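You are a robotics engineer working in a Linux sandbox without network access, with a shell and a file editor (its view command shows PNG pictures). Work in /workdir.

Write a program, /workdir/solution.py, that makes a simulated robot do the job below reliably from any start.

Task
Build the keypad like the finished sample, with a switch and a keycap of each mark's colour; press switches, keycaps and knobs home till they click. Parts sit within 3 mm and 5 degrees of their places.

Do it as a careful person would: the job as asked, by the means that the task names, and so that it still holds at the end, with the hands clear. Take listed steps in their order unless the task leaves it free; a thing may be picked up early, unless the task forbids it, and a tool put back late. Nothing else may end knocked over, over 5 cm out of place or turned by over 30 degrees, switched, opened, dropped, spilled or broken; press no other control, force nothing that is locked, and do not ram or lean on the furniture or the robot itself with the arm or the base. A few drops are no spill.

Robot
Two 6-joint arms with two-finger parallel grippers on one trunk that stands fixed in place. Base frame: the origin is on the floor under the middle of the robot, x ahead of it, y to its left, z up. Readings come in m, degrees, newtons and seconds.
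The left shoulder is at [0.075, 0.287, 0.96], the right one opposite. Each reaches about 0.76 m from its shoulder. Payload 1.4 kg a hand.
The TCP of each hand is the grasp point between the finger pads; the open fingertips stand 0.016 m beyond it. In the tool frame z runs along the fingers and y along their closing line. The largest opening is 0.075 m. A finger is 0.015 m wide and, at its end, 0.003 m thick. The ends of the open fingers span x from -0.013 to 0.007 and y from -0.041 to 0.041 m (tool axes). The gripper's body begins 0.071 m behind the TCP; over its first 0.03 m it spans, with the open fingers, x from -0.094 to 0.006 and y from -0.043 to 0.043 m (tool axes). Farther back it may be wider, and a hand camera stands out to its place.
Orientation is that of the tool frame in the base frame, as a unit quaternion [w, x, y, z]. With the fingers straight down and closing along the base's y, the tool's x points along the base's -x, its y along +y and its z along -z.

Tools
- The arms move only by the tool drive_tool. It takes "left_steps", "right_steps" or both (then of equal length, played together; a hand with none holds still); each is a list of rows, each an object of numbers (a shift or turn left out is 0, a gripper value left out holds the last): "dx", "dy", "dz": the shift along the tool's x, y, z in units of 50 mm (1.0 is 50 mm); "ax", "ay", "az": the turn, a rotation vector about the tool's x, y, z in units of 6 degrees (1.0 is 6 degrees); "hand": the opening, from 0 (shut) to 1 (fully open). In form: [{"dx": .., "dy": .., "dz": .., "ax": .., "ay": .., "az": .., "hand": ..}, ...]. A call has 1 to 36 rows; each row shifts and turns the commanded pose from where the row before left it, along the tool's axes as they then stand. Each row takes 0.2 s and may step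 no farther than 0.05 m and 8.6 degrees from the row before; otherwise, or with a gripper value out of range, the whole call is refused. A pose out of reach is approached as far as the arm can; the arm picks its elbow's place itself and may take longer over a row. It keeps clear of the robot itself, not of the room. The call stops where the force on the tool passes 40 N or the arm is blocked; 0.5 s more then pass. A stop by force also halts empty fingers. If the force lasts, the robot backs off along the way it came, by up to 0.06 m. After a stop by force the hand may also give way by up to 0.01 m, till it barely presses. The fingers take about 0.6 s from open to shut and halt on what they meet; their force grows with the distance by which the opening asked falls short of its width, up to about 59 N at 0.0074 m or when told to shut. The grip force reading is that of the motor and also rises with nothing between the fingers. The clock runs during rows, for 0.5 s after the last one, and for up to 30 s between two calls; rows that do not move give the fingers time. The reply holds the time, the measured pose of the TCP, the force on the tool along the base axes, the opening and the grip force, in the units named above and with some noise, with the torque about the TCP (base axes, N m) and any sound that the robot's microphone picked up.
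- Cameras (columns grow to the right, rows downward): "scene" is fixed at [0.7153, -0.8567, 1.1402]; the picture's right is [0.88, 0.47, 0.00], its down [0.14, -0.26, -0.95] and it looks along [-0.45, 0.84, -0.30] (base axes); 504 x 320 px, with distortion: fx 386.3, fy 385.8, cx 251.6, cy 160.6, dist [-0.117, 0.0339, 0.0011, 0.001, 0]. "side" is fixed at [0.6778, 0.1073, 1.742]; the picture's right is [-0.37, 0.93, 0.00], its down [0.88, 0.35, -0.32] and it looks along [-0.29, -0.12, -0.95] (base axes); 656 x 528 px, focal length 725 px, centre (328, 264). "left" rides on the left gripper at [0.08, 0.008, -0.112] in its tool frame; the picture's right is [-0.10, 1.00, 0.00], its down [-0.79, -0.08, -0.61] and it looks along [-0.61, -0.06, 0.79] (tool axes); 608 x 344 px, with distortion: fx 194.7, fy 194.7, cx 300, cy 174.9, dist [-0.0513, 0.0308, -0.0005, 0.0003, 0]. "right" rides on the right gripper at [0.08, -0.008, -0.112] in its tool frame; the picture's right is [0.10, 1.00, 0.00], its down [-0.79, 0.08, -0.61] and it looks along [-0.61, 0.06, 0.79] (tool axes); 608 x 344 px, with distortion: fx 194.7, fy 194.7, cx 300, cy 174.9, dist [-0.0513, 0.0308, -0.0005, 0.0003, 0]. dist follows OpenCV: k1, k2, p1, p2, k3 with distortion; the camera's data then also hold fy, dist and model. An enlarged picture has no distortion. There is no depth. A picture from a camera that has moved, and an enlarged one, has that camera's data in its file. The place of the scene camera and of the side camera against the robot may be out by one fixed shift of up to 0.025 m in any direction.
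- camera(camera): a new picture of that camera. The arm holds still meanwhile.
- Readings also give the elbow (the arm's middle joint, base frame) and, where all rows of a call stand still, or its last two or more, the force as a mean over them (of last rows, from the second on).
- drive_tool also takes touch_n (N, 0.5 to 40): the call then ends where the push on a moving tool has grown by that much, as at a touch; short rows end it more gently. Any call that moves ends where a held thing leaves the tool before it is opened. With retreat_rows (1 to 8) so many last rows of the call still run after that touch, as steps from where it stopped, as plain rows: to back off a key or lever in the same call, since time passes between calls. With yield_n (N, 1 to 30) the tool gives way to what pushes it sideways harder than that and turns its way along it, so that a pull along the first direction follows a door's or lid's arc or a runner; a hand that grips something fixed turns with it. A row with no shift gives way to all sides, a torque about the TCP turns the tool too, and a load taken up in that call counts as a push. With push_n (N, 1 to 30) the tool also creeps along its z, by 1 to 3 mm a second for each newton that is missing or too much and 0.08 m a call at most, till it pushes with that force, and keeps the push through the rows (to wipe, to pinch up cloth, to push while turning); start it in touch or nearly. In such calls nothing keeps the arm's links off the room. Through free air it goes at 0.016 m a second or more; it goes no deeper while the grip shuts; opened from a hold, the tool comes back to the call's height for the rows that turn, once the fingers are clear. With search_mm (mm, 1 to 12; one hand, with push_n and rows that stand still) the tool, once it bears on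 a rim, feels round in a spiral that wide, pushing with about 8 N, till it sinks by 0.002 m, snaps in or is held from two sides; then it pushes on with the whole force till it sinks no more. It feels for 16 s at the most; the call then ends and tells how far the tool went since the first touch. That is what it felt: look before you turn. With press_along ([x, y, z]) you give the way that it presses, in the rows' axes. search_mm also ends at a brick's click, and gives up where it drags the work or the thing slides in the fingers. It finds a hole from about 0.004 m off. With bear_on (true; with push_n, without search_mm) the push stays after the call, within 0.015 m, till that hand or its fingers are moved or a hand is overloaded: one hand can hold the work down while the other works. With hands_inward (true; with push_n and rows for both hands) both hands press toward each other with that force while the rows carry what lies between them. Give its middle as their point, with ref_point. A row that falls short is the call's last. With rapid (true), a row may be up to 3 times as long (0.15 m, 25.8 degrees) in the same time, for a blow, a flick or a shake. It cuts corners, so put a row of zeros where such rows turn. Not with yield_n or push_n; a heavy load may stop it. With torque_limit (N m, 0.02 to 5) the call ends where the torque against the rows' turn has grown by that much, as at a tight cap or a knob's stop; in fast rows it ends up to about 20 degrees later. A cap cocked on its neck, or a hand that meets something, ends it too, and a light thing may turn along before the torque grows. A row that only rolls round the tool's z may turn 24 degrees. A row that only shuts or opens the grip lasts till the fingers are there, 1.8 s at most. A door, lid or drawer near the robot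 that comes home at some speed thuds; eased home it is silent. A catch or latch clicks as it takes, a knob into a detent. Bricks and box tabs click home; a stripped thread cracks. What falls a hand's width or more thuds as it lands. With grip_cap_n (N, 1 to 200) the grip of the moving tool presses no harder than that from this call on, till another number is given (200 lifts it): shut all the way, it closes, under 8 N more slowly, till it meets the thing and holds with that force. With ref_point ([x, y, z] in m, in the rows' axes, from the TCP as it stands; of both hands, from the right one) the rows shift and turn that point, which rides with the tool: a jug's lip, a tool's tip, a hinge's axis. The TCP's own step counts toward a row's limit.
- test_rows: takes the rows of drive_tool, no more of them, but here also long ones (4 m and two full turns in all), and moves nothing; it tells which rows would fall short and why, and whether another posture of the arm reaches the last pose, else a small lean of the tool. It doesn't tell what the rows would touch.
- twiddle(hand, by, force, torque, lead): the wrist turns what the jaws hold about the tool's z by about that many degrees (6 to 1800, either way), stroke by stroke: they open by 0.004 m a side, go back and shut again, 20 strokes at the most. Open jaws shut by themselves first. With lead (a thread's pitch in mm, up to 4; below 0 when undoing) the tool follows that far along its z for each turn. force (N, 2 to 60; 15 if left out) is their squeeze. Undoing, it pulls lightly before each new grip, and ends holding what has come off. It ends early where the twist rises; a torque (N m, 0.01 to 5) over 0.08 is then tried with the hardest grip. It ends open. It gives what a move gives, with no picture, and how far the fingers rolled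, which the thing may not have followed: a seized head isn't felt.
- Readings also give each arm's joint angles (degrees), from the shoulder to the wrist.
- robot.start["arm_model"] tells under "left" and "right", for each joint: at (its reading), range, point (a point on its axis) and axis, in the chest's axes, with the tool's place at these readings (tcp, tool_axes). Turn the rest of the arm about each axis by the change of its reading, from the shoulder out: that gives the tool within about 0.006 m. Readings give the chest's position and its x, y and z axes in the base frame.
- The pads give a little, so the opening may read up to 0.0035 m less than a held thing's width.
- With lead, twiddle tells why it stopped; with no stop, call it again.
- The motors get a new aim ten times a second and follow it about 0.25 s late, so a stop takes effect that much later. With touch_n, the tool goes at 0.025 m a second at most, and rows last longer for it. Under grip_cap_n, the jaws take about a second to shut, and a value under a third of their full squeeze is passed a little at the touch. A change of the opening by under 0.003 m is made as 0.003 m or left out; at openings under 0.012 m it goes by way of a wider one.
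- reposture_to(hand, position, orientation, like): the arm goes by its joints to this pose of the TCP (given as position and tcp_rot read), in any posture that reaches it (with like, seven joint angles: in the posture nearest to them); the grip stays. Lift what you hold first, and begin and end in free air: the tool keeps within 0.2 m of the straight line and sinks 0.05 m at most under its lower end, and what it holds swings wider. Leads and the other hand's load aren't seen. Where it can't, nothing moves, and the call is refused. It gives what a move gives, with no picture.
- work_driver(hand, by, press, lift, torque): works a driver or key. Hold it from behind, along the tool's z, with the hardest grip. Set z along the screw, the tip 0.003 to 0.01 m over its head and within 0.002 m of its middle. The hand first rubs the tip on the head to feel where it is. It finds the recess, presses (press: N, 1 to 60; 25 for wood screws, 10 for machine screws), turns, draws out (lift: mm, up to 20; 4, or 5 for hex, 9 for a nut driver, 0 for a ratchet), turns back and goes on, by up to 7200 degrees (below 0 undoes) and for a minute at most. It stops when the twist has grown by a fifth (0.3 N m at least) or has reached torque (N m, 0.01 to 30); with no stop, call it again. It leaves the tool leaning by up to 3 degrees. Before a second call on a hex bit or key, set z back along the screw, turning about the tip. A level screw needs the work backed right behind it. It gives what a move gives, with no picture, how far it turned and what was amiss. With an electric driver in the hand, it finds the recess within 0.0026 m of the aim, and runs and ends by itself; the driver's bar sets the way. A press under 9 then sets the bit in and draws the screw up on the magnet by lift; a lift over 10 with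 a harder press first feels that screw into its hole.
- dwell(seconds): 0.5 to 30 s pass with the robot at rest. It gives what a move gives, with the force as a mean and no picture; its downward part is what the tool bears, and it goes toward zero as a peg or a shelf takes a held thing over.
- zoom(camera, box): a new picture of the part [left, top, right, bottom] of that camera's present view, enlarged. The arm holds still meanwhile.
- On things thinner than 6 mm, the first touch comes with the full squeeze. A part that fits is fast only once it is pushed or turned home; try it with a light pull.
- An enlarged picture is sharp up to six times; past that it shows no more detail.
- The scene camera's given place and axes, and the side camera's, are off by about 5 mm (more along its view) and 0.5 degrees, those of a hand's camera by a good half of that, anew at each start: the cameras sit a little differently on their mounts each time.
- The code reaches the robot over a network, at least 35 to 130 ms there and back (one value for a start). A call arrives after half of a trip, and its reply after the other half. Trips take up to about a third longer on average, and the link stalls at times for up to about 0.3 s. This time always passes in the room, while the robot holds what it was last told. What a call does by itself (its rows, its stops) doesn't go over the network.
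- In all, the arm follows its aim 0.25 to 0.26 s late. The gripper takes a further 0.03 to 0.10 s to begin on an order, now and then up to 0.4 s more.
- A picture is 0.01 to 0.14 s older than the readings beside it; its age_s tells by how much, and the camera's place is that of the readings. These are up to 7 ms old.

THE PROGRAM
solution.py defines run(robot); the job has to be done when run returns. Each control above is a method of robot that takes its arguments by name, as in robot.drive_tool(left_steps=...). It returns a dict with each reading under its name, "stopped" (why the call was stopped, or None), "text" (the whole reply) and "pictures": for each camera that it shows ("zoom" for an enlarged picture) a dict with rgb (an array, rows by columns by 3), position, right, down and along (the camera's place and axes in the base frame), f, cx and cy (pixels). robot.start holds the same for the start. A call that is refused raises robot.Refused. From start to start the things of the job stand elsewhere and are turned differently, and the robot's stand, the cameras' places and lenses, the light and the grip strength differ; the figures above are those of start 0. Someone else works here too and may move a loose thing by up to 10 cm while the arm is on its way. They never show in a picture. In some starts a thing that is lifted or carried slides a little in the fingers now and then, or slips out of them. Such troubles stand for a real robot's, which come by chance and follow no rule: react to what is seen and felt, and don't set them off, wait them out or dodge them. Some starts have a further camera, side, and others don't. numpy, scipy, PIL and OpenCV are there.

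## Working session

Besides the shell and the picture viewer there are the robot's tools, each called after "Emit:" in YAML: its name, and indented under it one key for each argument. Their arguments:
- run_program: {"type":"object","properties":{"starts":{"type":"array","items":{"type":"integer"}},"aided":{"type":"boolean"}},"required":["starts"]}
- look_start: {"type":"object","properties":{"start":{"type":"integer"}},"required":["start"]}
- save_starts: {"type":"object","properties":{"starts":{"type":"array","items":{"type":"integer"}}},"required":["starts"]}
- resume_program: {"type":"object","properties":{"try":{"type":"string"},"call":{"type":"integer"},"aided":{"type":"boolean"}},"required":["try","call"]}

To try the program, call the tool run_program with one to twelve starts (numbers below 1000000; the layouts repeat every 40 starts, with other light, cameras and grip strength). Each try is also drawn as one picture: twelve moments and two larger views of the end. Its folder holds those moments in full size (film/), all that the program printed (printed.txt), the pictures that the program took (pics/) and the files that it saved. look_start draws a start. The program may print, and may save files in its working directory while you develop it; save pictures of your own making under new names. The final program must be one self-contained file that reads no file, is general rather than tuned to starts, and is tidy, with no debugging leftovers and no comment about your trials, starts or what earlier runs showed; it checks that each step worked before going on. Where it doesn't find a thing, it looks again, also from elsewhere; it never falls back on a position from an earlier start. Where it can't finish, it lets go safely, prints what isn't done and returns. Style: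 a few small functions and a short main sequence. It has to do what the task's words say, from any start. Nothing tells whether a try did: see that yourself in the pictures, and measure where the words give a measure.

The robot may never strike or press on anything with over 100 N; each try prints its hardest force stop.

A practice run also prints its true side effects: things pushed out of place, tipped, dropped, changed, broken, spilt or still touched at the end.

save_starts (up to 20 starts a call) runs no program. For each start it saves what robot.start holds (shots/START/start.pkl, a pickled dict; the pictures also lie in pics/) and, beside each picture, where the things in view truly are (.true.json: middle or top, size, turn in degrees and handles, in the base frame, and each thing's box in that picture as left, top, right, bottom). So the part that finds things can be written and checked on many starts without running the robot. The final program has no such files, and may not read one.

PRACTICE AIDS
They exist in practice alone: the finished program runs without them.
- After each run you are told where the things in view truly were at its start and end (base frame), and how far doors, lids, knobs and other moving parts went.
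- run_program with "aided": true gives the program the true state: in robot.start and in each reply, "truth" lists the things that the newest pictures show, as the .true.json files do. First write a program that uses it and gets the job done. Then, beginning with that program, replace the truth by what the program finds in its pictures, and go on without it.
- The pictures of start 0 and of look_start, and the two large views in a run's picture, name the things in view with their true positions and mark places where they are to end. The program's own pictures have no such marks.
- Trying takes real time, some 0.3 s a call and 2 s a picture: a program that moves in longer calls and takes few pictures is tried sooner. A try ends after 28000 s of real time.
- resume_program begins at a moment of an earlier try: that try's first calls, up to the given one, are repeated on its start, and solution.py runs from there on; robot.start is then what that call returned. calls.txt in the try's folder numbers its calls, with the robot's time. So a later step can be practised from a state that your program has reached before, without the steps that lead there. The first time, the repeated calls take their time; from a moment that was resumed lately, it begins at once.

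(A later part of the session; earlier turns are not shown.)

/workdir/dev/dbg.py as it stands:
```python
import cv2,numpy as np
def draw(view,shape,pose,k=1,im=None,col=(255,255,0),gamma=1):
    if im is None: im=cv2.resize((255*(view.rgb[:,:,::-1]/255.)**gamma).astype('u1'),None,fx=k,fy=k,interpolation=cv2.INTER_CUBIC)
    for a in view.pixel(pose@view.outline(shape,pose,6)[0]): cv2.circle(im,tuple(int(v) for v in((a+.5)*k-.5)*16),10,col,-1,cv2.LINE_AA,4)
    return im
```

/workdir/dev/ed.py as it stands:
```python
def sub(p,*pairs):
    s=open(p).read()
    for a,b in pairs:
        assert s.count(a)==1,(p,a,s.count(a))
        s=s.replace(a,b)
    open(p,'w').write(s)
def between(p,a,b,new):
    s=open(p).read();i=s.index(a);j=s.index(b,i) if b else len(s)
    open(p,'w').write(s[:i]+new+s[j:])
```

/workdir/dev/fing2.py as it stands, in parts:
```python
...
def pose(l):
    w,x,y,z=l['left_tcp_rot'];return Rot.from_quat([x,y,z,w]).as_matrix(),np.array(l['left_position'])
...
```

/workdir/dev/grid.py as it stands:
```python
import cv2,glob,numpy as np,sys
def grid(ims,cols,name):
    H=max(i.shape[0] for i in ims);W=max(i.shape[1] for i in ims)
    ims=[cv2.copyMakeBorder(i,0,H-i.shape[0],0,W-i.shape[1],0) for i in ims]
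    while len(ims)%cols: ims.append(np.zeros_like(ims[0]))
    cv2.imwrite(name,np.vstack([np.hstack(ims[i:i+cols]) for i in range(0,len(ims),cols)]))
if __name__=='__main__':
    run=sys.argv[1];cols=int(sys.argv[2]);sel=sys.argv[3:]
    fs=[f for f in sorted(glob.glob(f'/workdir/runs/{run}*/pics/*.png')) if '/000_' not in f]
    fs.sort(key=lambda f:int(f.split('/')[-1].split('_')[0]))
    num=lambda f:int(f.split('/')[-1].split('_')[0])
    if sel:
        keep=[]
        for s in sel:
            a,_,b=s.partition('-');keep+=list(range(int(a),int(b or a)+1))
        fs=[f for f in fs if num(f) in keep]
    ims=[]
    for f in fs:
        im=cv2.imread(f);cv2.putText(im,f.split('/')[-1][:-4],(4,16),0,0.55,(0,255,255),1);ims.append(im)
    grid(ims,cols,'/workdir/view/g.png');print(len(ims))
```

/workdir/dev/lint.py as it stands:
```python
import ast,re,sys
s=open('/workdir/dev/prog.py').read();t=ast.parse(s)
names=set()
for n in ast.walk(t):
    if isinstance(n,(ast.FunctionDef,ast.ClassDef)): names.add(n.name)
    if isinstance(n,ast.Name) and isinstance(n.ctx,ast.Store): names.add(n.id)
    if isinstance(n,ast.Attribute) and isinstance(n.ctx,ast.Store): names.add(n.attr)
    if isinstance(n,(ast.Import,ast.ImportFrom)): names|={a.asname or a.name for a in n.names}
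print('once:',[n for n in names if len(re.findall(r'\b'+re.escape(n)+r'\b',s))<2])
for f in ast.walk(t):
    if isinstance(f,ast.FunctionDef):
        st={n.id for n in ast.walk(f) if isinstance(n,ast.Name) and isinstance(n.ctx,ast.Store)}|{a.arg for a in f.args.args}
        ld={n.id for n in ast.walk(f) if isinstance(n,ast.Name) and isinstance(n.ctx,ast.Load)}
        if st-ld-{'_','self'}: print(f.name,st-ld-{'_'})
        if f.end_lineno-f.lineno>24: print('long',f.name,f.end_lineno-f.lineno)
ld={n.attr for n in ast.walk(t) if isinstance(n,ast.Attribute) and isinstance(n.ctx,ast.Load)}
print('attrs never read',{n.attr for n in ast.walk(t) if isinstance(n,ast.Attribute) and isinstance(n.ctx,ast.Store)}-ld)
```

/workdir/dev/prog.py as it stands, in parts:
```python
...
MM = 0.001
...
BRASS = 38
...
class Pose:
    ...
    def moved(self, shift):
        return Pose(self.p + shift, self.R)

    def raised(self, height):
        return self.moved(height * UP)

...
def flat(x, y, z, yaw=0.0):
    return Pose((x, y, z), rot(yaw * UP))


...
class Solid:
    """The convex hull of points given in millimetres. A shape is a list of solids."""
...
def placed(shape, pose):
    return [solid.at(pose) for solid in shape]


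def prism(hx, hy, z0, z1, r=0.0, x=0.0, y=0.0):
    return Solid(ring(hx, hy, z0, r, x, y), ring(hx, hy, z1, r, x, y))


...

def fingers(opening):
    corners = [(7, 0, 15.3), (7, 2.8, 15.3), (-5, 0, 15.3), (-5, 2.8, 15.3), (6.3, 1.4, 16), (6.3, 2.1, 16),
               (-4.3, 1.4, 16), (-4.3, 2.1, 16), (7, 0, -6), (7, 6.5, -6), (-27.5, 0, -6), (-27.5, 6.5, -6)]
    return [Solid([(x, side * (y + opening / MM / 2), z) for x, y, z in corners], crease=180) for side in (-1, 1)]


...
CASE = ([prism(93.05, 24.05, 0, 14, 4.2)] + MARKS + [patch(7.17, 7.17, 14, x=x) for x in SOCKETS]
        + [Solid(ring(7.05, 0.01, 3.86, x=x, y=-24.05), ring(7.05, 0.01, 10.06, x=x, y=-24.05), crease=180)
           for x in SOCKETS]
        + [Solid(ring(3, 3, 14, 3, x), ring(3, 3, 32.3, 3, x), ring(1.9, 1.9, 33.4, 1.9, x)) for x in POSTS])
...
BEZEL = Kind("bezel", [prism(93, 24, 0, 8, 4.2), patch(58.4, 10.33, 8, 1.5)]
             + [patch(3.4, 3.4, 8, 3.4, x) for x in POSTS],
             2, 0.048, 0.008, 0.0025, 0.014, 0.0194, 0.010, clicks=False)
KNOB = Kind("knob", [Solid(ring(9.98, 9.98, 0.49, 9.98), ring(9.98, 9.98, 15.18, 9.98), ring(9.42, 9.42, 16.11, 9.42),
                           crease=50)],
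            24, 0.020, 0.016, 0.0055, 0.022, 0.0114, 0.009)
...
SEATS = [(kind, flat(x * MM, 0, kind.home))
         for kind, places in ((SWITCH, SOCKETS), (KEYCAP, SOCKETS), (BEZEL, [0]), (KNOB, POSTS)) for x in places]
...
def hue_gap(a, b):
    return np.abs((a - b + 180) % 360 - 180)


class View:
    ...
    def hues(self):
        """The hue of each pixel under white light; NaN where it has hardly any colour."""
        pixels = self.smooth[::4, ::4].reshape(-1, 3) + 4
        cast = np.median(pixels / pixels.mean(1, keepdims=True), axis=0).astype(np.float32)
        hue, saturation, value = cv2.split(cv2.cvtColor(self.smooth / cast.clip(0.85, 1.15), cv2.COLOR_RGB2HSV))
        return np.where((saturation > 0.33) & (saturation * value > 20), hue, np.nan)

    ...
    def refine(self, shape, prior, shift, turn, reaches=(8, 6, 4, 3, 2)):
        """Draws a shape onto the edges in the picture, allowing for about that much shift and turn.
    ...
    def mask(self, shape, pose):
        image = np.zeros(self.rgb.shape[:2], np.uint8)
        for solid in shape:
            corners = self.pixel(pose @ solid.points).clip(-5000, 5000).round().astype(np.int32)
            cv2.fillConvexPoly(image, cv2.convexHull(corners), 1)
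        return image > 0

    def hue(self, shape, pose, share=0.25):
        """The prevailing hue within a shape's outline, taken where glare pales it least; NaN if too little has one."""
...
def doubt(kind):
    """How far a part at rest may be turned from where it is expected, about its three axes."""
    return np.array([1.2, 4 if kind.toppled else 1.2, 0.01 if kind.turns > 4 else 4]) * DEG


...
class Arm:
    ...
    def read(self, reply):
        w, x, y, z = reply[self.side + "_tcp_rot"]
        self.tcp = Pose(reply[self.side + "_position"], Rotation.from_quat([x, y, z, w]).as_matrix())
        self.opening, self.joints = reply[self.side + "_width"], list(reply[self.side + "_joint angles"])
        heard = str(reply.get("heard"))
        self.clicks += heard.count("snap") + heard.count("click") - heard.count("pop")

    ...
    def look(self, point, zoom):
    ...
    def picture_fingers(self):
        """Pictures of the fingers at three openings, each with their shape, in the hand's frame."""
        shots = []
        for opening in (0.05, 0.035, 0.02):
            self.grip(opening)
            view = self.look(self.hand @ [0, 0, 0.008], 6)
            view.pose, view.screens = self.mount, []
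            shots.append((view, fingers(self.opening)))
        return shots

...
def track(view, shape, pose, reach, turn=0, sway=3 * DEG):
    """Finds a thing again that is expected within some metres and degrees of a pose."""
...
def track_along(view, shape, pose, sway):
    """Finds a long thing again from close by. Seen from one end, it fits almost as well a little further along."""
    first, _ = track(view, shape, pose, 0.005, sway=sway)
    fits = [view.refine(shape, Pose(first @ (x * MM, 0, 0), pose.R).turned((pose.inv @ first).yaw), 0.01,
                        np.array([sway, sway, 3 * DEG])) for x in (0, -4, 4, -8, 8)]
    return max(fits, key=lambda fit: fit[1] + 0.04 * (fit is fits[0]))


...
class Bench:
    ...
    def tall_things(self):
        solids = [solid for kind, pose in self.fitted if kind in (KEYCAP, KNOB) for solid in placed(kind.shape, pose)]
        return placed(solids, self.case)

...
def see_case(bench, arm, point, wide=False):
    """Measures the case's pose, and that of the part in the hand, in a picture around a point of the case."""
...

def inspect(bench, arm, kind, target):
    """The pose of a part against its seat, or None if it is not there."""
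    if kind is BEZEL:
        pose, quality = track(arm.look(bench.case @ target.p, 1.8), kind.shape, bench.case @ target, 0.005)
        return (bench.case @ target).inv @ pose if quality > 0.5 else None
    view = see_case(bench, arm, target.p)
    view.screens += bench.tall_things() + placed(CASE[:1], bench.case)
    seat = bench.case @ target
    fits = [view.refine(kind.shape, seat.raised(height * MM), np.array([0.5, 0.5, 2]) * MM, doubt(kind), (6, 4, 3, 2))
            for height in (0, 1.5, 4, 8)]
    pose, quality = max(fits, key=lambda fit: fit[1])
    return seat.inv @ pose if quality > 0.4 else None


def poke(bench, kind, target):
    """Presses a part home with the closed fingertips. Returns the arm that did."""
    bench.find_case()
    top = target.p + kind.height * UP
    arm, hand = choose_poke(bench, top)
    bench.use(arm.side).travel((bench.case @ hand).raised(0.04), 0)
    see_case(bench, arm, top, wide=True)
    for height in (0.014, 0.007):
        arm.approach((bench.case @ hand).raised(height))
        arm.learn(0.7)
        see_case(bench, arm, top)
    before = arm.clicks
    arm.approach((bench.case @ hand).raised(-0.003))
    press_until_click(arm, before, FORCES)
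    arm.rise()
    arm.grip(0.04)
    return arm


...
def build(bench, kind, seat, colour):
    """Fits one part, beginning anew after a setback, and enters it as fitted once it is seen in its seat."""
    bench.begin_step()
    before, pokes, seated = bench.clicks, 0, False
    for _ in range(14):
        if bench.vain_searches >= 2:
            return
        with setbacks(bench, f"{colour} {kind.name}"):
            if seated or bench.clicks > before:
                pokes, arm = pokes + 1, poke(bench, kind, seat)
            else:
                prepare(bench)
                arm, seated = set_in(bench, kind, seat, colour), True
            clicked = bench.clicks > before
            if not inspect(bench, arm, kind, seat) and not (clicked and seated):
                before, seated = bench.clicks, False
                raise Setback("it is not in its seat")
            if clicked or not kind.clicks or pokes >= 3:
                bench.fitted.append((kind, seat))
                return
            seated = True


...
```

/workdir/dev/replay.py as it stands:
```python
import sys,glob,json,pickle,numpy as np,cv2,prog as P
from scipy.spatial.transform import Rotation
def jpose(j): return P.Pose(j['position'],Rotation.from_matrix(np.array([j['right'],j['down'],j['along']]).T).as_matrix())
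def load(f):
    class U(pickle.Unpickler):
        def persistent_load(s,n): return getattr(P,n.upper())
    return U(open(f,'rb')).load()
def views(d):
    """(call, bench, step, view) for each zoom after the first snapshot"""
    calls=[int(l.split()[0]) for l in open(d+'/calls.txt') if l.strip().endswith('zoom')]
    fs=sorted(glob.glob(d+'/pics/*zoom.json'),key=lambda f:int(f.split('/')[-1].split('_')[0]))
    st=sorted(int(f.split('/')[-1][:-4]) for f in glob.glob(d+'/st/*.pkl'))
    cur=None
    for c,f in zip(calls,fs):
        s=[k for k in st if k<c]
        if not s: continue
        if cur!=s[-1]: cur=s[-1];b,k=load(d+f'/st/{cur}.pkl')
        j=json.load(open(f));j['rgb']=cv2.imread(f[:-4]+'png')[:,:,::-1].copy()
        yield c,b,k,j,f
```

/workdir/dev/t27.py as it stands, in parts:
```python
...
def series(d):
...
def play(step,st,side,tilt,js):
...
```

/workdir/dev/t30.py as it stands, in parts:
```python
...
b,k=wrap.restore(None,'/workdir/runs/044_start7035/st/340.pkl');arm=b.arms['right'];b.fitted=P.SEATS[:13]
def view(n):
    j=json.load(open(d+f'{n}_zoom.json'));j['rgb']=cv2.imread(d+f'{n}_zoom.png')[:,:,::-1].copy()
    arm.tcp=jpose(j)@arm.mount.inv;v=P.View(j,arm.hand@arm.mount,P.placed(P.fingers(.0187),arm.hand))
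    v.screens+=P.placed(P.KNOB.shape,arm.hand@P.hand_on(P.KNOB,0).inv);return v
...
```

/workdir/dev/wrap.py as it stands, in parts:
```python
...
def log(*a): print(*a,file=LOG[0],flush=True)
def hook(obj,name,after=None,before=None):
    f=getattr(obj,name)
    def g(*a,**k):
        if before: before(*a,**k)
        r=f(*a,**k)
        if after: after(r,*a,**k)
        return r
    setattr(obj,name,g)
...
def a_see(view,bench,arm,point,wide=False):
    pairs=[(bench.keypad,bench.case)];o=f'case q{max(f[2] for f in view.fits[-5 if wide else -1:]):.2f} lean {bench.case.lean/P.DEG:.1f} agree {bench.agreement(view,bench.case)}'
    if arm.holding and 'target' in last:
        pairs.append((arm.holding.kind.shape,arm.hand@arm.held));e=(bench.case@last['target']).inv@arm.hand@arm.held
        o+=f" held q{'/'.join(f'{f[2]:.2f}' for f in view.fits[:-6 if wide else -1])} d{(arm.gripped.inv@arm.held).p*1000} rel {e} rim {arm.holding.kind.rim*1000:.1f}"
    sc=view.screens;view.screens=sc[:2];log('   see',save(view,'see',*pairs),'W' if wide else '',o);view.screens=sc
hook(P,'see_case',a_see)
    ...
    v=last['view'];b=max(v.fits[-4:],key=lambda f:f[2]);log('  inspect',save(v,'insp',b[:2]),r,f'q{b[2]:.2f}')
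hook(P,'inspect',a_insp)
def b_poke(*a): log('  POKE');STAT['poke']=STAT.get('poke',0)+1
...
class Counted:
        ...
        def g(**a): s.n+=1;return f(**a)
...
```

View /workdir/view/g.png

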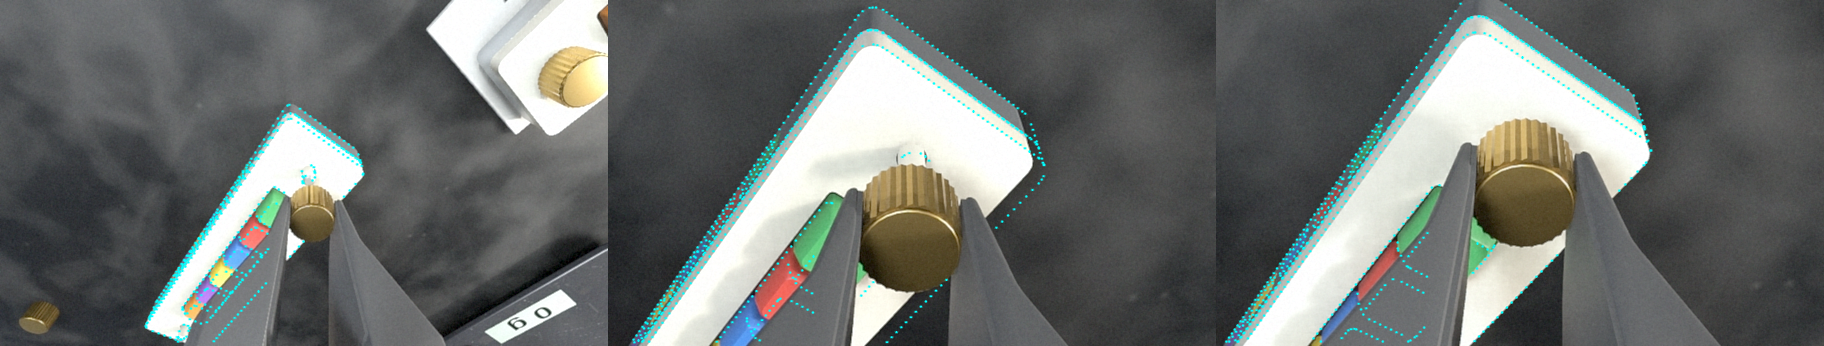

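```bash
cd /workdir/dev; cat > t32.py <<'E'
exec(open('t30.py').read().split('ims=[]')[0])
def upper(opening):
    c=[(7,0,-6),(7,6.5,-6),(-27.5,0,-6),(-27.5,6.5,-6),(7,0,-32),(7,T,-32),(-40,0,-32),(-40,T,-32)]
    return [P.Solid([(x,s*(y+opening*500),z) for x,y,z in c],crease=180) for s in (-1,1)]
ims=[]
for n,T in ((620,20),(654,20),(724,20)):
    v=view(n);v.screens=[];op=.0187 if n!=724 else .031
    im=draw(v,P.fingers(op),arm.hand,gamma=.45);im=draw(v,upper(op),arm.hand,im=im,col=(255,0,255));ims.append(im)
grid(ims,3,'/workdir/view/g.png')
E
python3 t32.py
```

```text
(no output)
```

View /workdir/view/g.png

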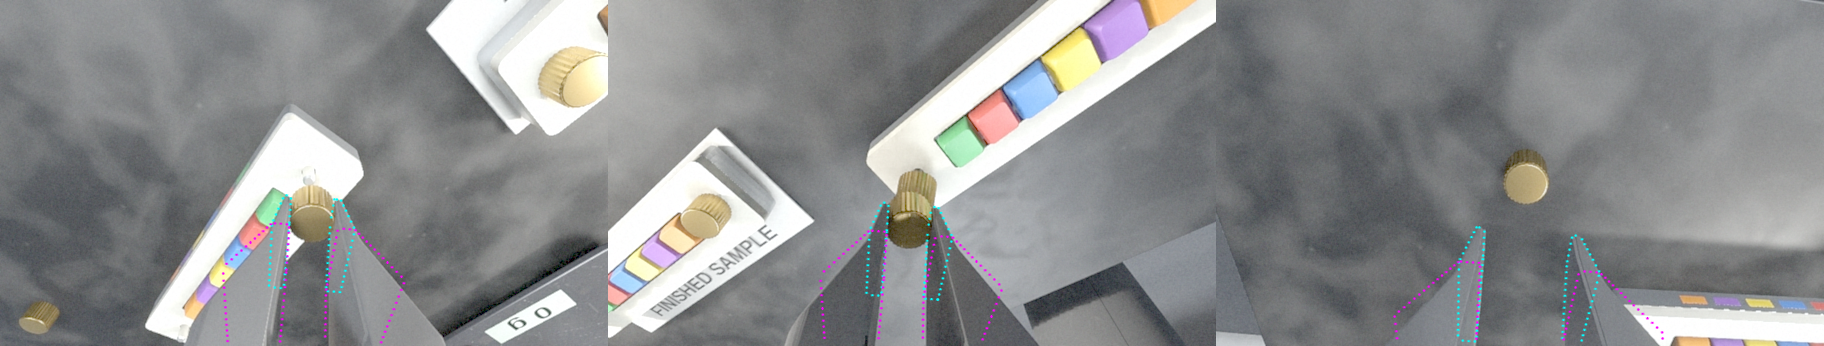

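```bash
cd /workdir/dev; cat > t32.py <<'E'
exec(open('t30.py').read().split('ims=[]')[0])
def upper(opening):
    c=[(x,y,z) for z,thick,back in ((-6,6.5,-27.5),(-55,26,-60)) for x in (7,back) for y in (0,thick)]
    return [P.Solid([(x,s*(y+opening*500),z) for x,y,z in c],crease=180) for s in (-1,1)]
ims=[]
for n in (620,622,626):
    v=view(n);v.screens+=P.placed(upper(.0187),arm.hand)
    if n==620: c=P.flat(.428,-.037,.758,np.radians(-87.3))
    fits=[]
    for dz in range(-8,13,4):
      for sway in (P.RIGID,1.5*P.DEG,4*P.DEG):
        s=(c@(-.06,0,.014)-v.pose.p);s/=-s[2]
        f,q=P.track(v,b.keypad,P.flat(*(c.p-s*dz*.001),c.yaw),.012 if n==620 else .004,sway=sway)
        fits.append((f,q))
      print(n,dz,*[f'{f} {q:.2f}' for f,q in fits[-3:]])
    best=max(fits,key=lambda f:f[1]);im=draw(v,b.keypad,best[0],gamma=.6);v.screens=[];ims.append(draw(v,upper(.0187),arm.hand,im=im,col=(255,0,255)));c=best[0]
grid(ims,3,'/workdir/view/g.png')
E
python3 t32.py
```

```text
620 -8 <[430.8 -36.4 740.6] [  0.   -0.  -87.1]> 0.40 <[431.2 -33.7 752.5] [  4.7  -7.4 -87.2]> 0.68 <[431.6 -34.  750.5] [  5.3  -7.3 -87.1]> 0.58
620 -4 <[428.8 -32.9 753.8] [  0.    0.  -87.2]> 0.49 <[430.  -31.5 760. ] [  5.7  -5.9 -87.1]> 0.76 <[430.1 -31.4 759.7] [  6.1  -5.9 -87. ]> 0.75
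620 0 <[427.8 -31.5 759.4] [  0.    0.  -87.4]> 0.65 <[430.1 -31.4 759.8] [  5.8  -5.8 -87. ]> 0.75 <[430.1 -31.4 760. ] [  5.9  -6.  -87. ]> 0.76
620 4 <[427.8 -31.5 759.4] [  0.    0.  -87.3]> 0.65 <[430.  -31.4 759.8] [  5.8  -5.6 -87. ]> 0.76 <[430.1 -31.4 759.9] [  5.9  -6.  -87. ]> 0.75
620 8 <[427.8 -31.5 759.4] [  0.    0.  -87.4]> 0.65 <[430.  -31.4 760. ] [  5.6  -5.7 -87. ]> 0.76 <[430.1 -31.4 760. ] [  5.9  -5.9 -87. ]> 0.75
620 12 <[426.9 -27.2 762.1] [ -0.   -0.  -87.4]> 0.50 <[429.7 -28.3 761.9] [  4.9  -7.  -87.1]> 0.70 <[429.7 -28.2 762. ] [  5.   -7.1 -87.1]> 0.70
622 -8 <[427.8 -32.1 760.1] [ -0.    0.  -87.5]> 0.62 <[427.4 -32.1 759.9] [ -0.8   1.1 -87.6]> 0.68 <[427.4 -32.1 759.9] [ -0.8   1.1 -87.6]> 0.68
622 -4 <[427.8 -32.1 760.2] [ -0.    0.  -87.5]> 0.62 <[427.4 -32.1 759.9] [ -0.8   1.1 -87.6]> 0.68 <[427.4 -32.1 760. ] [ -0.8   1.1 -87.6]> 0.68
622 0 <[427.8 -32.1 760.2] [ -0.    0.  -87.5]> 0.62 <[427.4 -32.1 759.9] [ -0.8   1.1 -87.6]> 0.68 <[427.4 -32.1 759.9] [ -0.8   1.2 -87.6]> 0.69
622 4 <[427.8 -32.1 760.2] [ -0.    0.  -87.5]> 0.62 <[427.4 -32.1 759.9] [ -0.8   1.1 -87.6]> 0.68 <[427.4 -32.1 760. ] [ -0.8   1.1 -87.6]> 0.68
622 8 <[427.7 -32.1 760.4] [ -0.    0.  -87.5]> 0.62 <[427.4 -32.1 759.9] [ -0.8   1.1 -87.6]> 0.68 <[427.4 -32.1 759.9] [ -0.8   1.1 -87.6]> 0.69
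622 12 <[426.2 -29.7 769. ] [ -0.    0.  -87.5]> 0.58 <[426.3 -30.4 767.5] [ -0.9   0.2 -87.6]> 0.58 <[426.2 -30.3 767.7] [ -0.9   0.3 -87.6]> 0.58
626 -8 <[428.6 -32.9 759.4] [ -0.    0.  -87.6]> 0.63 <[428.3 -32.9 759.6] [ -0.9   0.8 -87.7]> 0.71 <[428.2 -32.8 759.6] [ -0.9   0.9 -87.6]> 0.71
626 -4 <[428.6 -32.9 759.3] [ -0.    0.  -87.6]> 0.64 <[428.3 -32.8 759.6] [ -0.9   0.9 -87.6]> 0.71 <[428.3 -32.9 759.6] [ -0.9   0.8 -87.6]> 0.71
626 0 <[428.6 -32.9 759.3] [ -0.    0.  -87.6]> 0.63 <[428.3 -32.8 759.6] [ -0.9   0.9 -87.6]> 0.71 <[428.2 -32.8 759.6] [ -0.9   0.9 -87.7]> 0.71
626 4 <[428.6 -32.9 759.3] [ -0.    0.  -87.6]> 0.64 <[428.2 -32.8 759.6] [ -0.9   0.9 -87.7]> 0.71 <[428.2 -32.8 759.6] [ -0.9   0.9 -87.6]> 0.71
626 8 <[427.6 -31.3 764.5] [ -0.    0.  -87.6]> 0.58 <[427.5 -31.6 764.4] [ -0.8   0.2 -87.7]> 0.60 <[427.6 -31.7 763.9] [ -0.8   0.3 -87.7]> 0.61
626 12 <[426.4 -25.4 770.6] [ -0.    0.  -87.6]> 0.52 <[427.  -22.2 765.3] [  4.1   5.1 -86.5]> 0.51 <[427.1 -22.  764.9] [  4.4   5.3 -86.5]> 0.50
```

View /workdir/view/g.png

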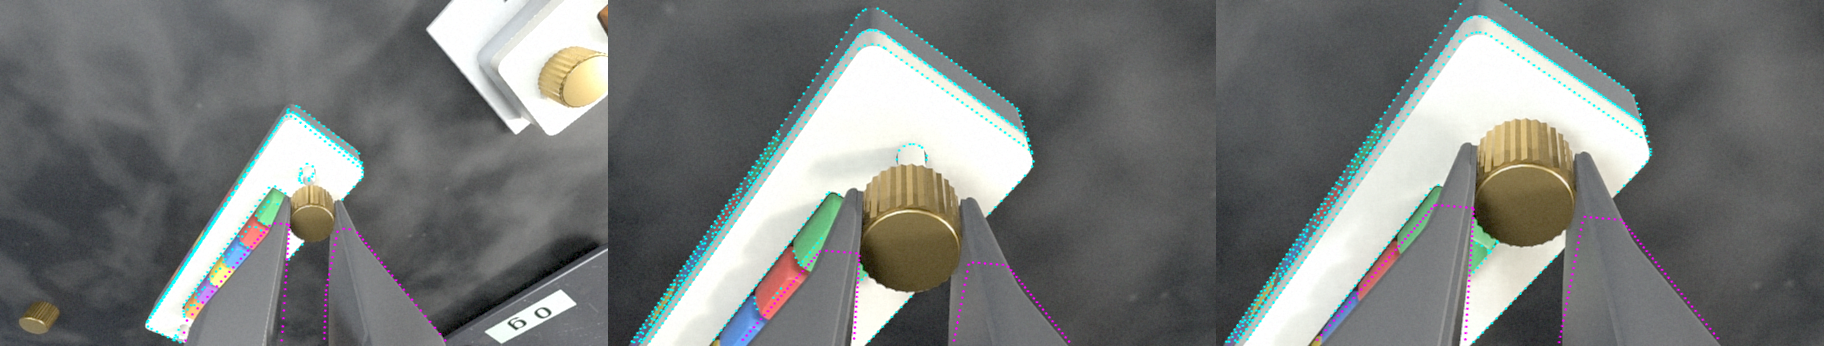

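```bash
cd /workdir/dev; python3 - <<'EOF'
from ed import *
sub('src/a_head.py',
('''def fingers(opening):
    corners = [(7, 0, 15.3), (7, 2.8, 15.3), (-5, 0, 15.3), (-5, 2.8, 15.3), (6.3, 1.4, 16), (6.3, 2.1, 16),
               (-4.3, 1.4, 16), (-4.3, 2.1, 16), (7, 0, -6), (7, 6.5, -6), (-27.5, 0, -6), (-27.5, 6.5, -6)]
    return [Solid([(x, side * (y + opening / MM / 2), z) for x, y, z in corners], crease=180) for side in (-1, 1)]
''','''FINGER_END = [(7, 0, 15.3), (7, 2.8, 15.3), (-5, 0, 15.3), (-5, 2.8, 15.3), (6.3, 1.4, 16), (6.3, 2.1, 16),
              (-4.3, 1.4, 16), (-4.3, 2.1, 16), (7, 0, -6), (7, 6.5, -6), (-27.5, 0, -6), (-27.5, 6.5, -6)]
FINGER_ROOT = FINGER_END[-4:] + [(7, 0, -55), (7, 26, -55), (-60, 0, -55), (-60, 26, -55)]


def fingers(opening, pieces=(FINGER_END, FINGER_ROOT)):
    return [Solid([(x, side * (y + opening / MM / 2), z) for x, y, z in corners], crease=180)
            for corners, side in product(pieces, (-1, 1))]
'''))
sub('src/d_arm.py',('''shots.append((view, fingers(self.opening)))''','''shots.append((view, fingers(self.opening, [FINGER_END])))'''))
between('src/g_job.py','def inspect(','def poke(','''def in_place(bench, arm, kind, target):
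    """Whether a part is seen in its seat or close above it. A knob that sits askew on its post is told by its colour."""
    if kind is BEZEL:
        return track(arm.look(bench.case @ target.p, 1.8), kind.shape, bench.case @ target, 0.005)[1] > 0.5
    view = see_case(bench, arm, target.p)
    view.screens += bench.tall_things() + placed(CASE[:1], bench.case)
    seat = bench.case @ target
    fits = [view.refine(kind.shape, seat.raised(height * MM), np.array([0.5, 0.5, 2]) * MM, doubt(kind), (6, 4, 3, 2))
            for height in (0, 1.5, 4, 8)]
    askew = kind is KNOB and hue_gap(view.hue([prism(4, 4, 10, 16)], seat, 0.5), BRASS) < 12
    return askew or max(quality for _, quality in fits) > 0.4


''')
sub('src/g_job.py',('not inspect(bench','not in_place(bench'))
sub('wrap.py',("hook(P,'inspect',a_insp)","hook(P,'in_place',a_insp)"),('view.screens=sc[:2];log(\'   see\'','view.screens=sc[:4];log(\'   see\''))
EOF
sh mk.sh; grep -n "inspect" prog.py; cat > t33.py <<'E'
exec(open('t30.py').read().split('ims=[]')[0])
for n,c in ((643,P.flat(.428,-.0325,.7595,np.radians(-87.5))),(622,P.flat(.428,-.0325,.7595,np.radians(-87.5)))):
    v=view(n);v.screens=v.screens[:4]
    for dx in (0,.005,-.005):
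        c2,q=P.track_along(v,b.keypad,c,P.RIGID);seat=c2@P.SEATS[13][1].moved([dx,0,0])
        m=v.mask([P.prism(4,4,10,16)],seat);print(n,c2,round(q,2),v.hue([P.prism(4,4,10,16)],seat,.5),np.isfinite(v.hues[m]).mean())
E
python3 t33.py; timeout 400 python3 t27.py 2>&1 | awk '/^0/{h=$0} /old/{o=$0} /along/{print h; print o; print $0}' > /tmp/t27.txt; python3 - <<'E'
import re,numpy as np
L=open('/tmp/t27.txt').read().split('\n');n=0
for h,o,a in zip(L[::3],L[1::3],L[2::3]):
    f=lambda s:np.array([[float(x) for x in m.split(',')] for m in re.findall(r'\((.*?)\)',s)])
    n+=1
    if f(o).shape!=f(a).shape or np.abs(f(o)-f(a)).max()>1: print(h,o,a,sep='\n')
print(n)
E
```

```text
643 <[428.  -32.9 760.5] [ -0.    0.  -87.5]> 0.59 40.69868469238281 0.705004812319538
643 <[428.  -32.9 760.5] [ -0.    0.  -87.5]> 0.59 nan 0.43914555389965226
643 <[428.  -32.9 760.5] [ -0.    0.  -87.5]> 0.59 40.32048034667969 0.9356943150046598
622 <[427.8 -32.1 760.1] [ -0.    0.  -87.5]> 0.57 37.661251068115234 0.9344978165938864
622 <[427.8 -32.1 760.1] [ -0.    0.  -87.5]> 0.57 37.4664192199707 0.9819548872180451
622 <[427.8 -32.1 760.1] [ -0.    0.  -87.5]> 0.57 nan 0.47034291010194623
035_start3009 13 left 0
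   old    lean0.0 (-1.4,0.5,22.7)(2.0,-2.6,13.3)
   along  lean0.0 (-1.9,-0.0,24.0)(2.0,-2.6,13.4)
035_start3016 14 right 0
   old    lean0.5 (-0.6,0.0,18.7)(-2.6,-1.4,16.0)(-1.4,3.5,9.8)(-1.4,3.6,9.9)(-1.5,0.4,9.4)(-1.5,0.5,9.4)
   along  lean0.5 (-0.1,0.5,20.5)(-2.4,-1.3,16.6)(-1.4,3.5,9.9)(-1.4,3.6,9.9)(-1.5,0.4,9.5)(-1.5,0.5,9.4)
036_start2020 14 left 0
   old    lean0.0 (-1.2,-0.1,23.9)(1.5,-0.4,18.6)
   along  lean0.0 (-3.6,-0.1,23.8)(-0.9,-0.4,18.6)Traceback (most recent call last):
  File "<stdin>", line 6, in <module>
    return umr_maximum(a, axis, None, out, keepdims, initial, where)
ValueError: zero-size array to reduction operation maximum which has no identity
```

```bash
cd /workdir/dev; python3 - <<'EOF'
from ed import *
sub('src/g_job.py',('seat, 0.5), BRASS) < 12','seat, 0.3), BRASS) < 7'))
EOF
sh mk.sh; python3 - <<'E'
import re,numpy as np
L=open('/tmp/t27.txt').read().split('\n');n=0
for h,o,a in zip(L[::3],L[1::3],L[2::3]):
    f=lambda s:np.array([[float(x) for x in m.split(',')] for m in re.findall(r'\((.*?)\)',s)])
    n+=1
    if n>8 and (f(o).shape!=f(a).shape or not f(a).size or np.abs(f(o)-f(a)).max()>1): print(h,o,a,sep='\n')
print(n)
E
python3 lint.py; cp prog.py prog_047.py; rm -rf src_047; cp -r src src_047; printf "import sys; sys.path.insert(0,'/workdir/dev')\nimport wrap\nrun=wrap.run\n" > /workdir/solution.py
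```

```text
037_start4026 13 right 0
   old the case is not where it was seen
   along the case is not where it was seen
038_start4038 13 right 0
   old    lean0.0 (-0.9,-2.9,24.1)(0.6,-1.6,15.6)(-0.3,-1.1,8.0)(-0.5,-1.1,8.1)(-0.5,-1.5,8.2)(-0.7,-1.3,8.3)
   along  lean0.0 (-1.3,-3.6,25.6)(0.7,-1.6,15.5)(-0.3,-1.1,8.0)(-0.5,-1.1,8.1)(-0.5,-1.5,8.2)(-0.7,-1.3,8.3)
042_start6019 14 left 24
   old    lean1.4 (-10.9,-0.5,25.4)(-9.5,-0.9,16.6)(-10.0,0.9,11.5)(-10.0,0.9,11.6)(-6.2,-1.1,11.7)(-4.4,-1.0,11.7)
   along  lean1.4 (-6.2,-0.5,25.4)(-4.9,-0.9,16.6)(-5.4,0.9,11.5)(-5.4,0.9,11.5)(-4.5,-1.1,11.7)(-4.5,-1.1,11.7)
49
once: ['run', '__matmul__']
long insert 32
scan_slabs {'hues'}
attrs never read set()
```

```bash
cd /workdir/dev; python3 - <<'E'
import t27,prog as P
f=P.fingers
for name,g in (('new',f),('old',lambda o:f(o,[P.FINGER_END]))):
    P.fingers=g
    for s in t27.series('/workdir/runs/037_start4026'):
        try: print(name,s[0],t27.play(*s))
        except P.Setback as e: print(name,s[0],e)
E
```

```text
new 13 the case is not where it was seen
new 14 lean0.0 (2.1,-1.9,23.4)(0.9,-1.5,16.8)(-1.6,-0.4,9.0)(-1.6,-0.4,9.1)(0.3,0.4,7.4)
old 13 the case is not where it was seen
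old 14 lean0.0 (2.1,-1.9,23.4)(0.9,-1.5,16.8)(-1.6,-0.4,9.0)(-1.6,-0.4,9.1)(0.3,0.4,7.4)
```

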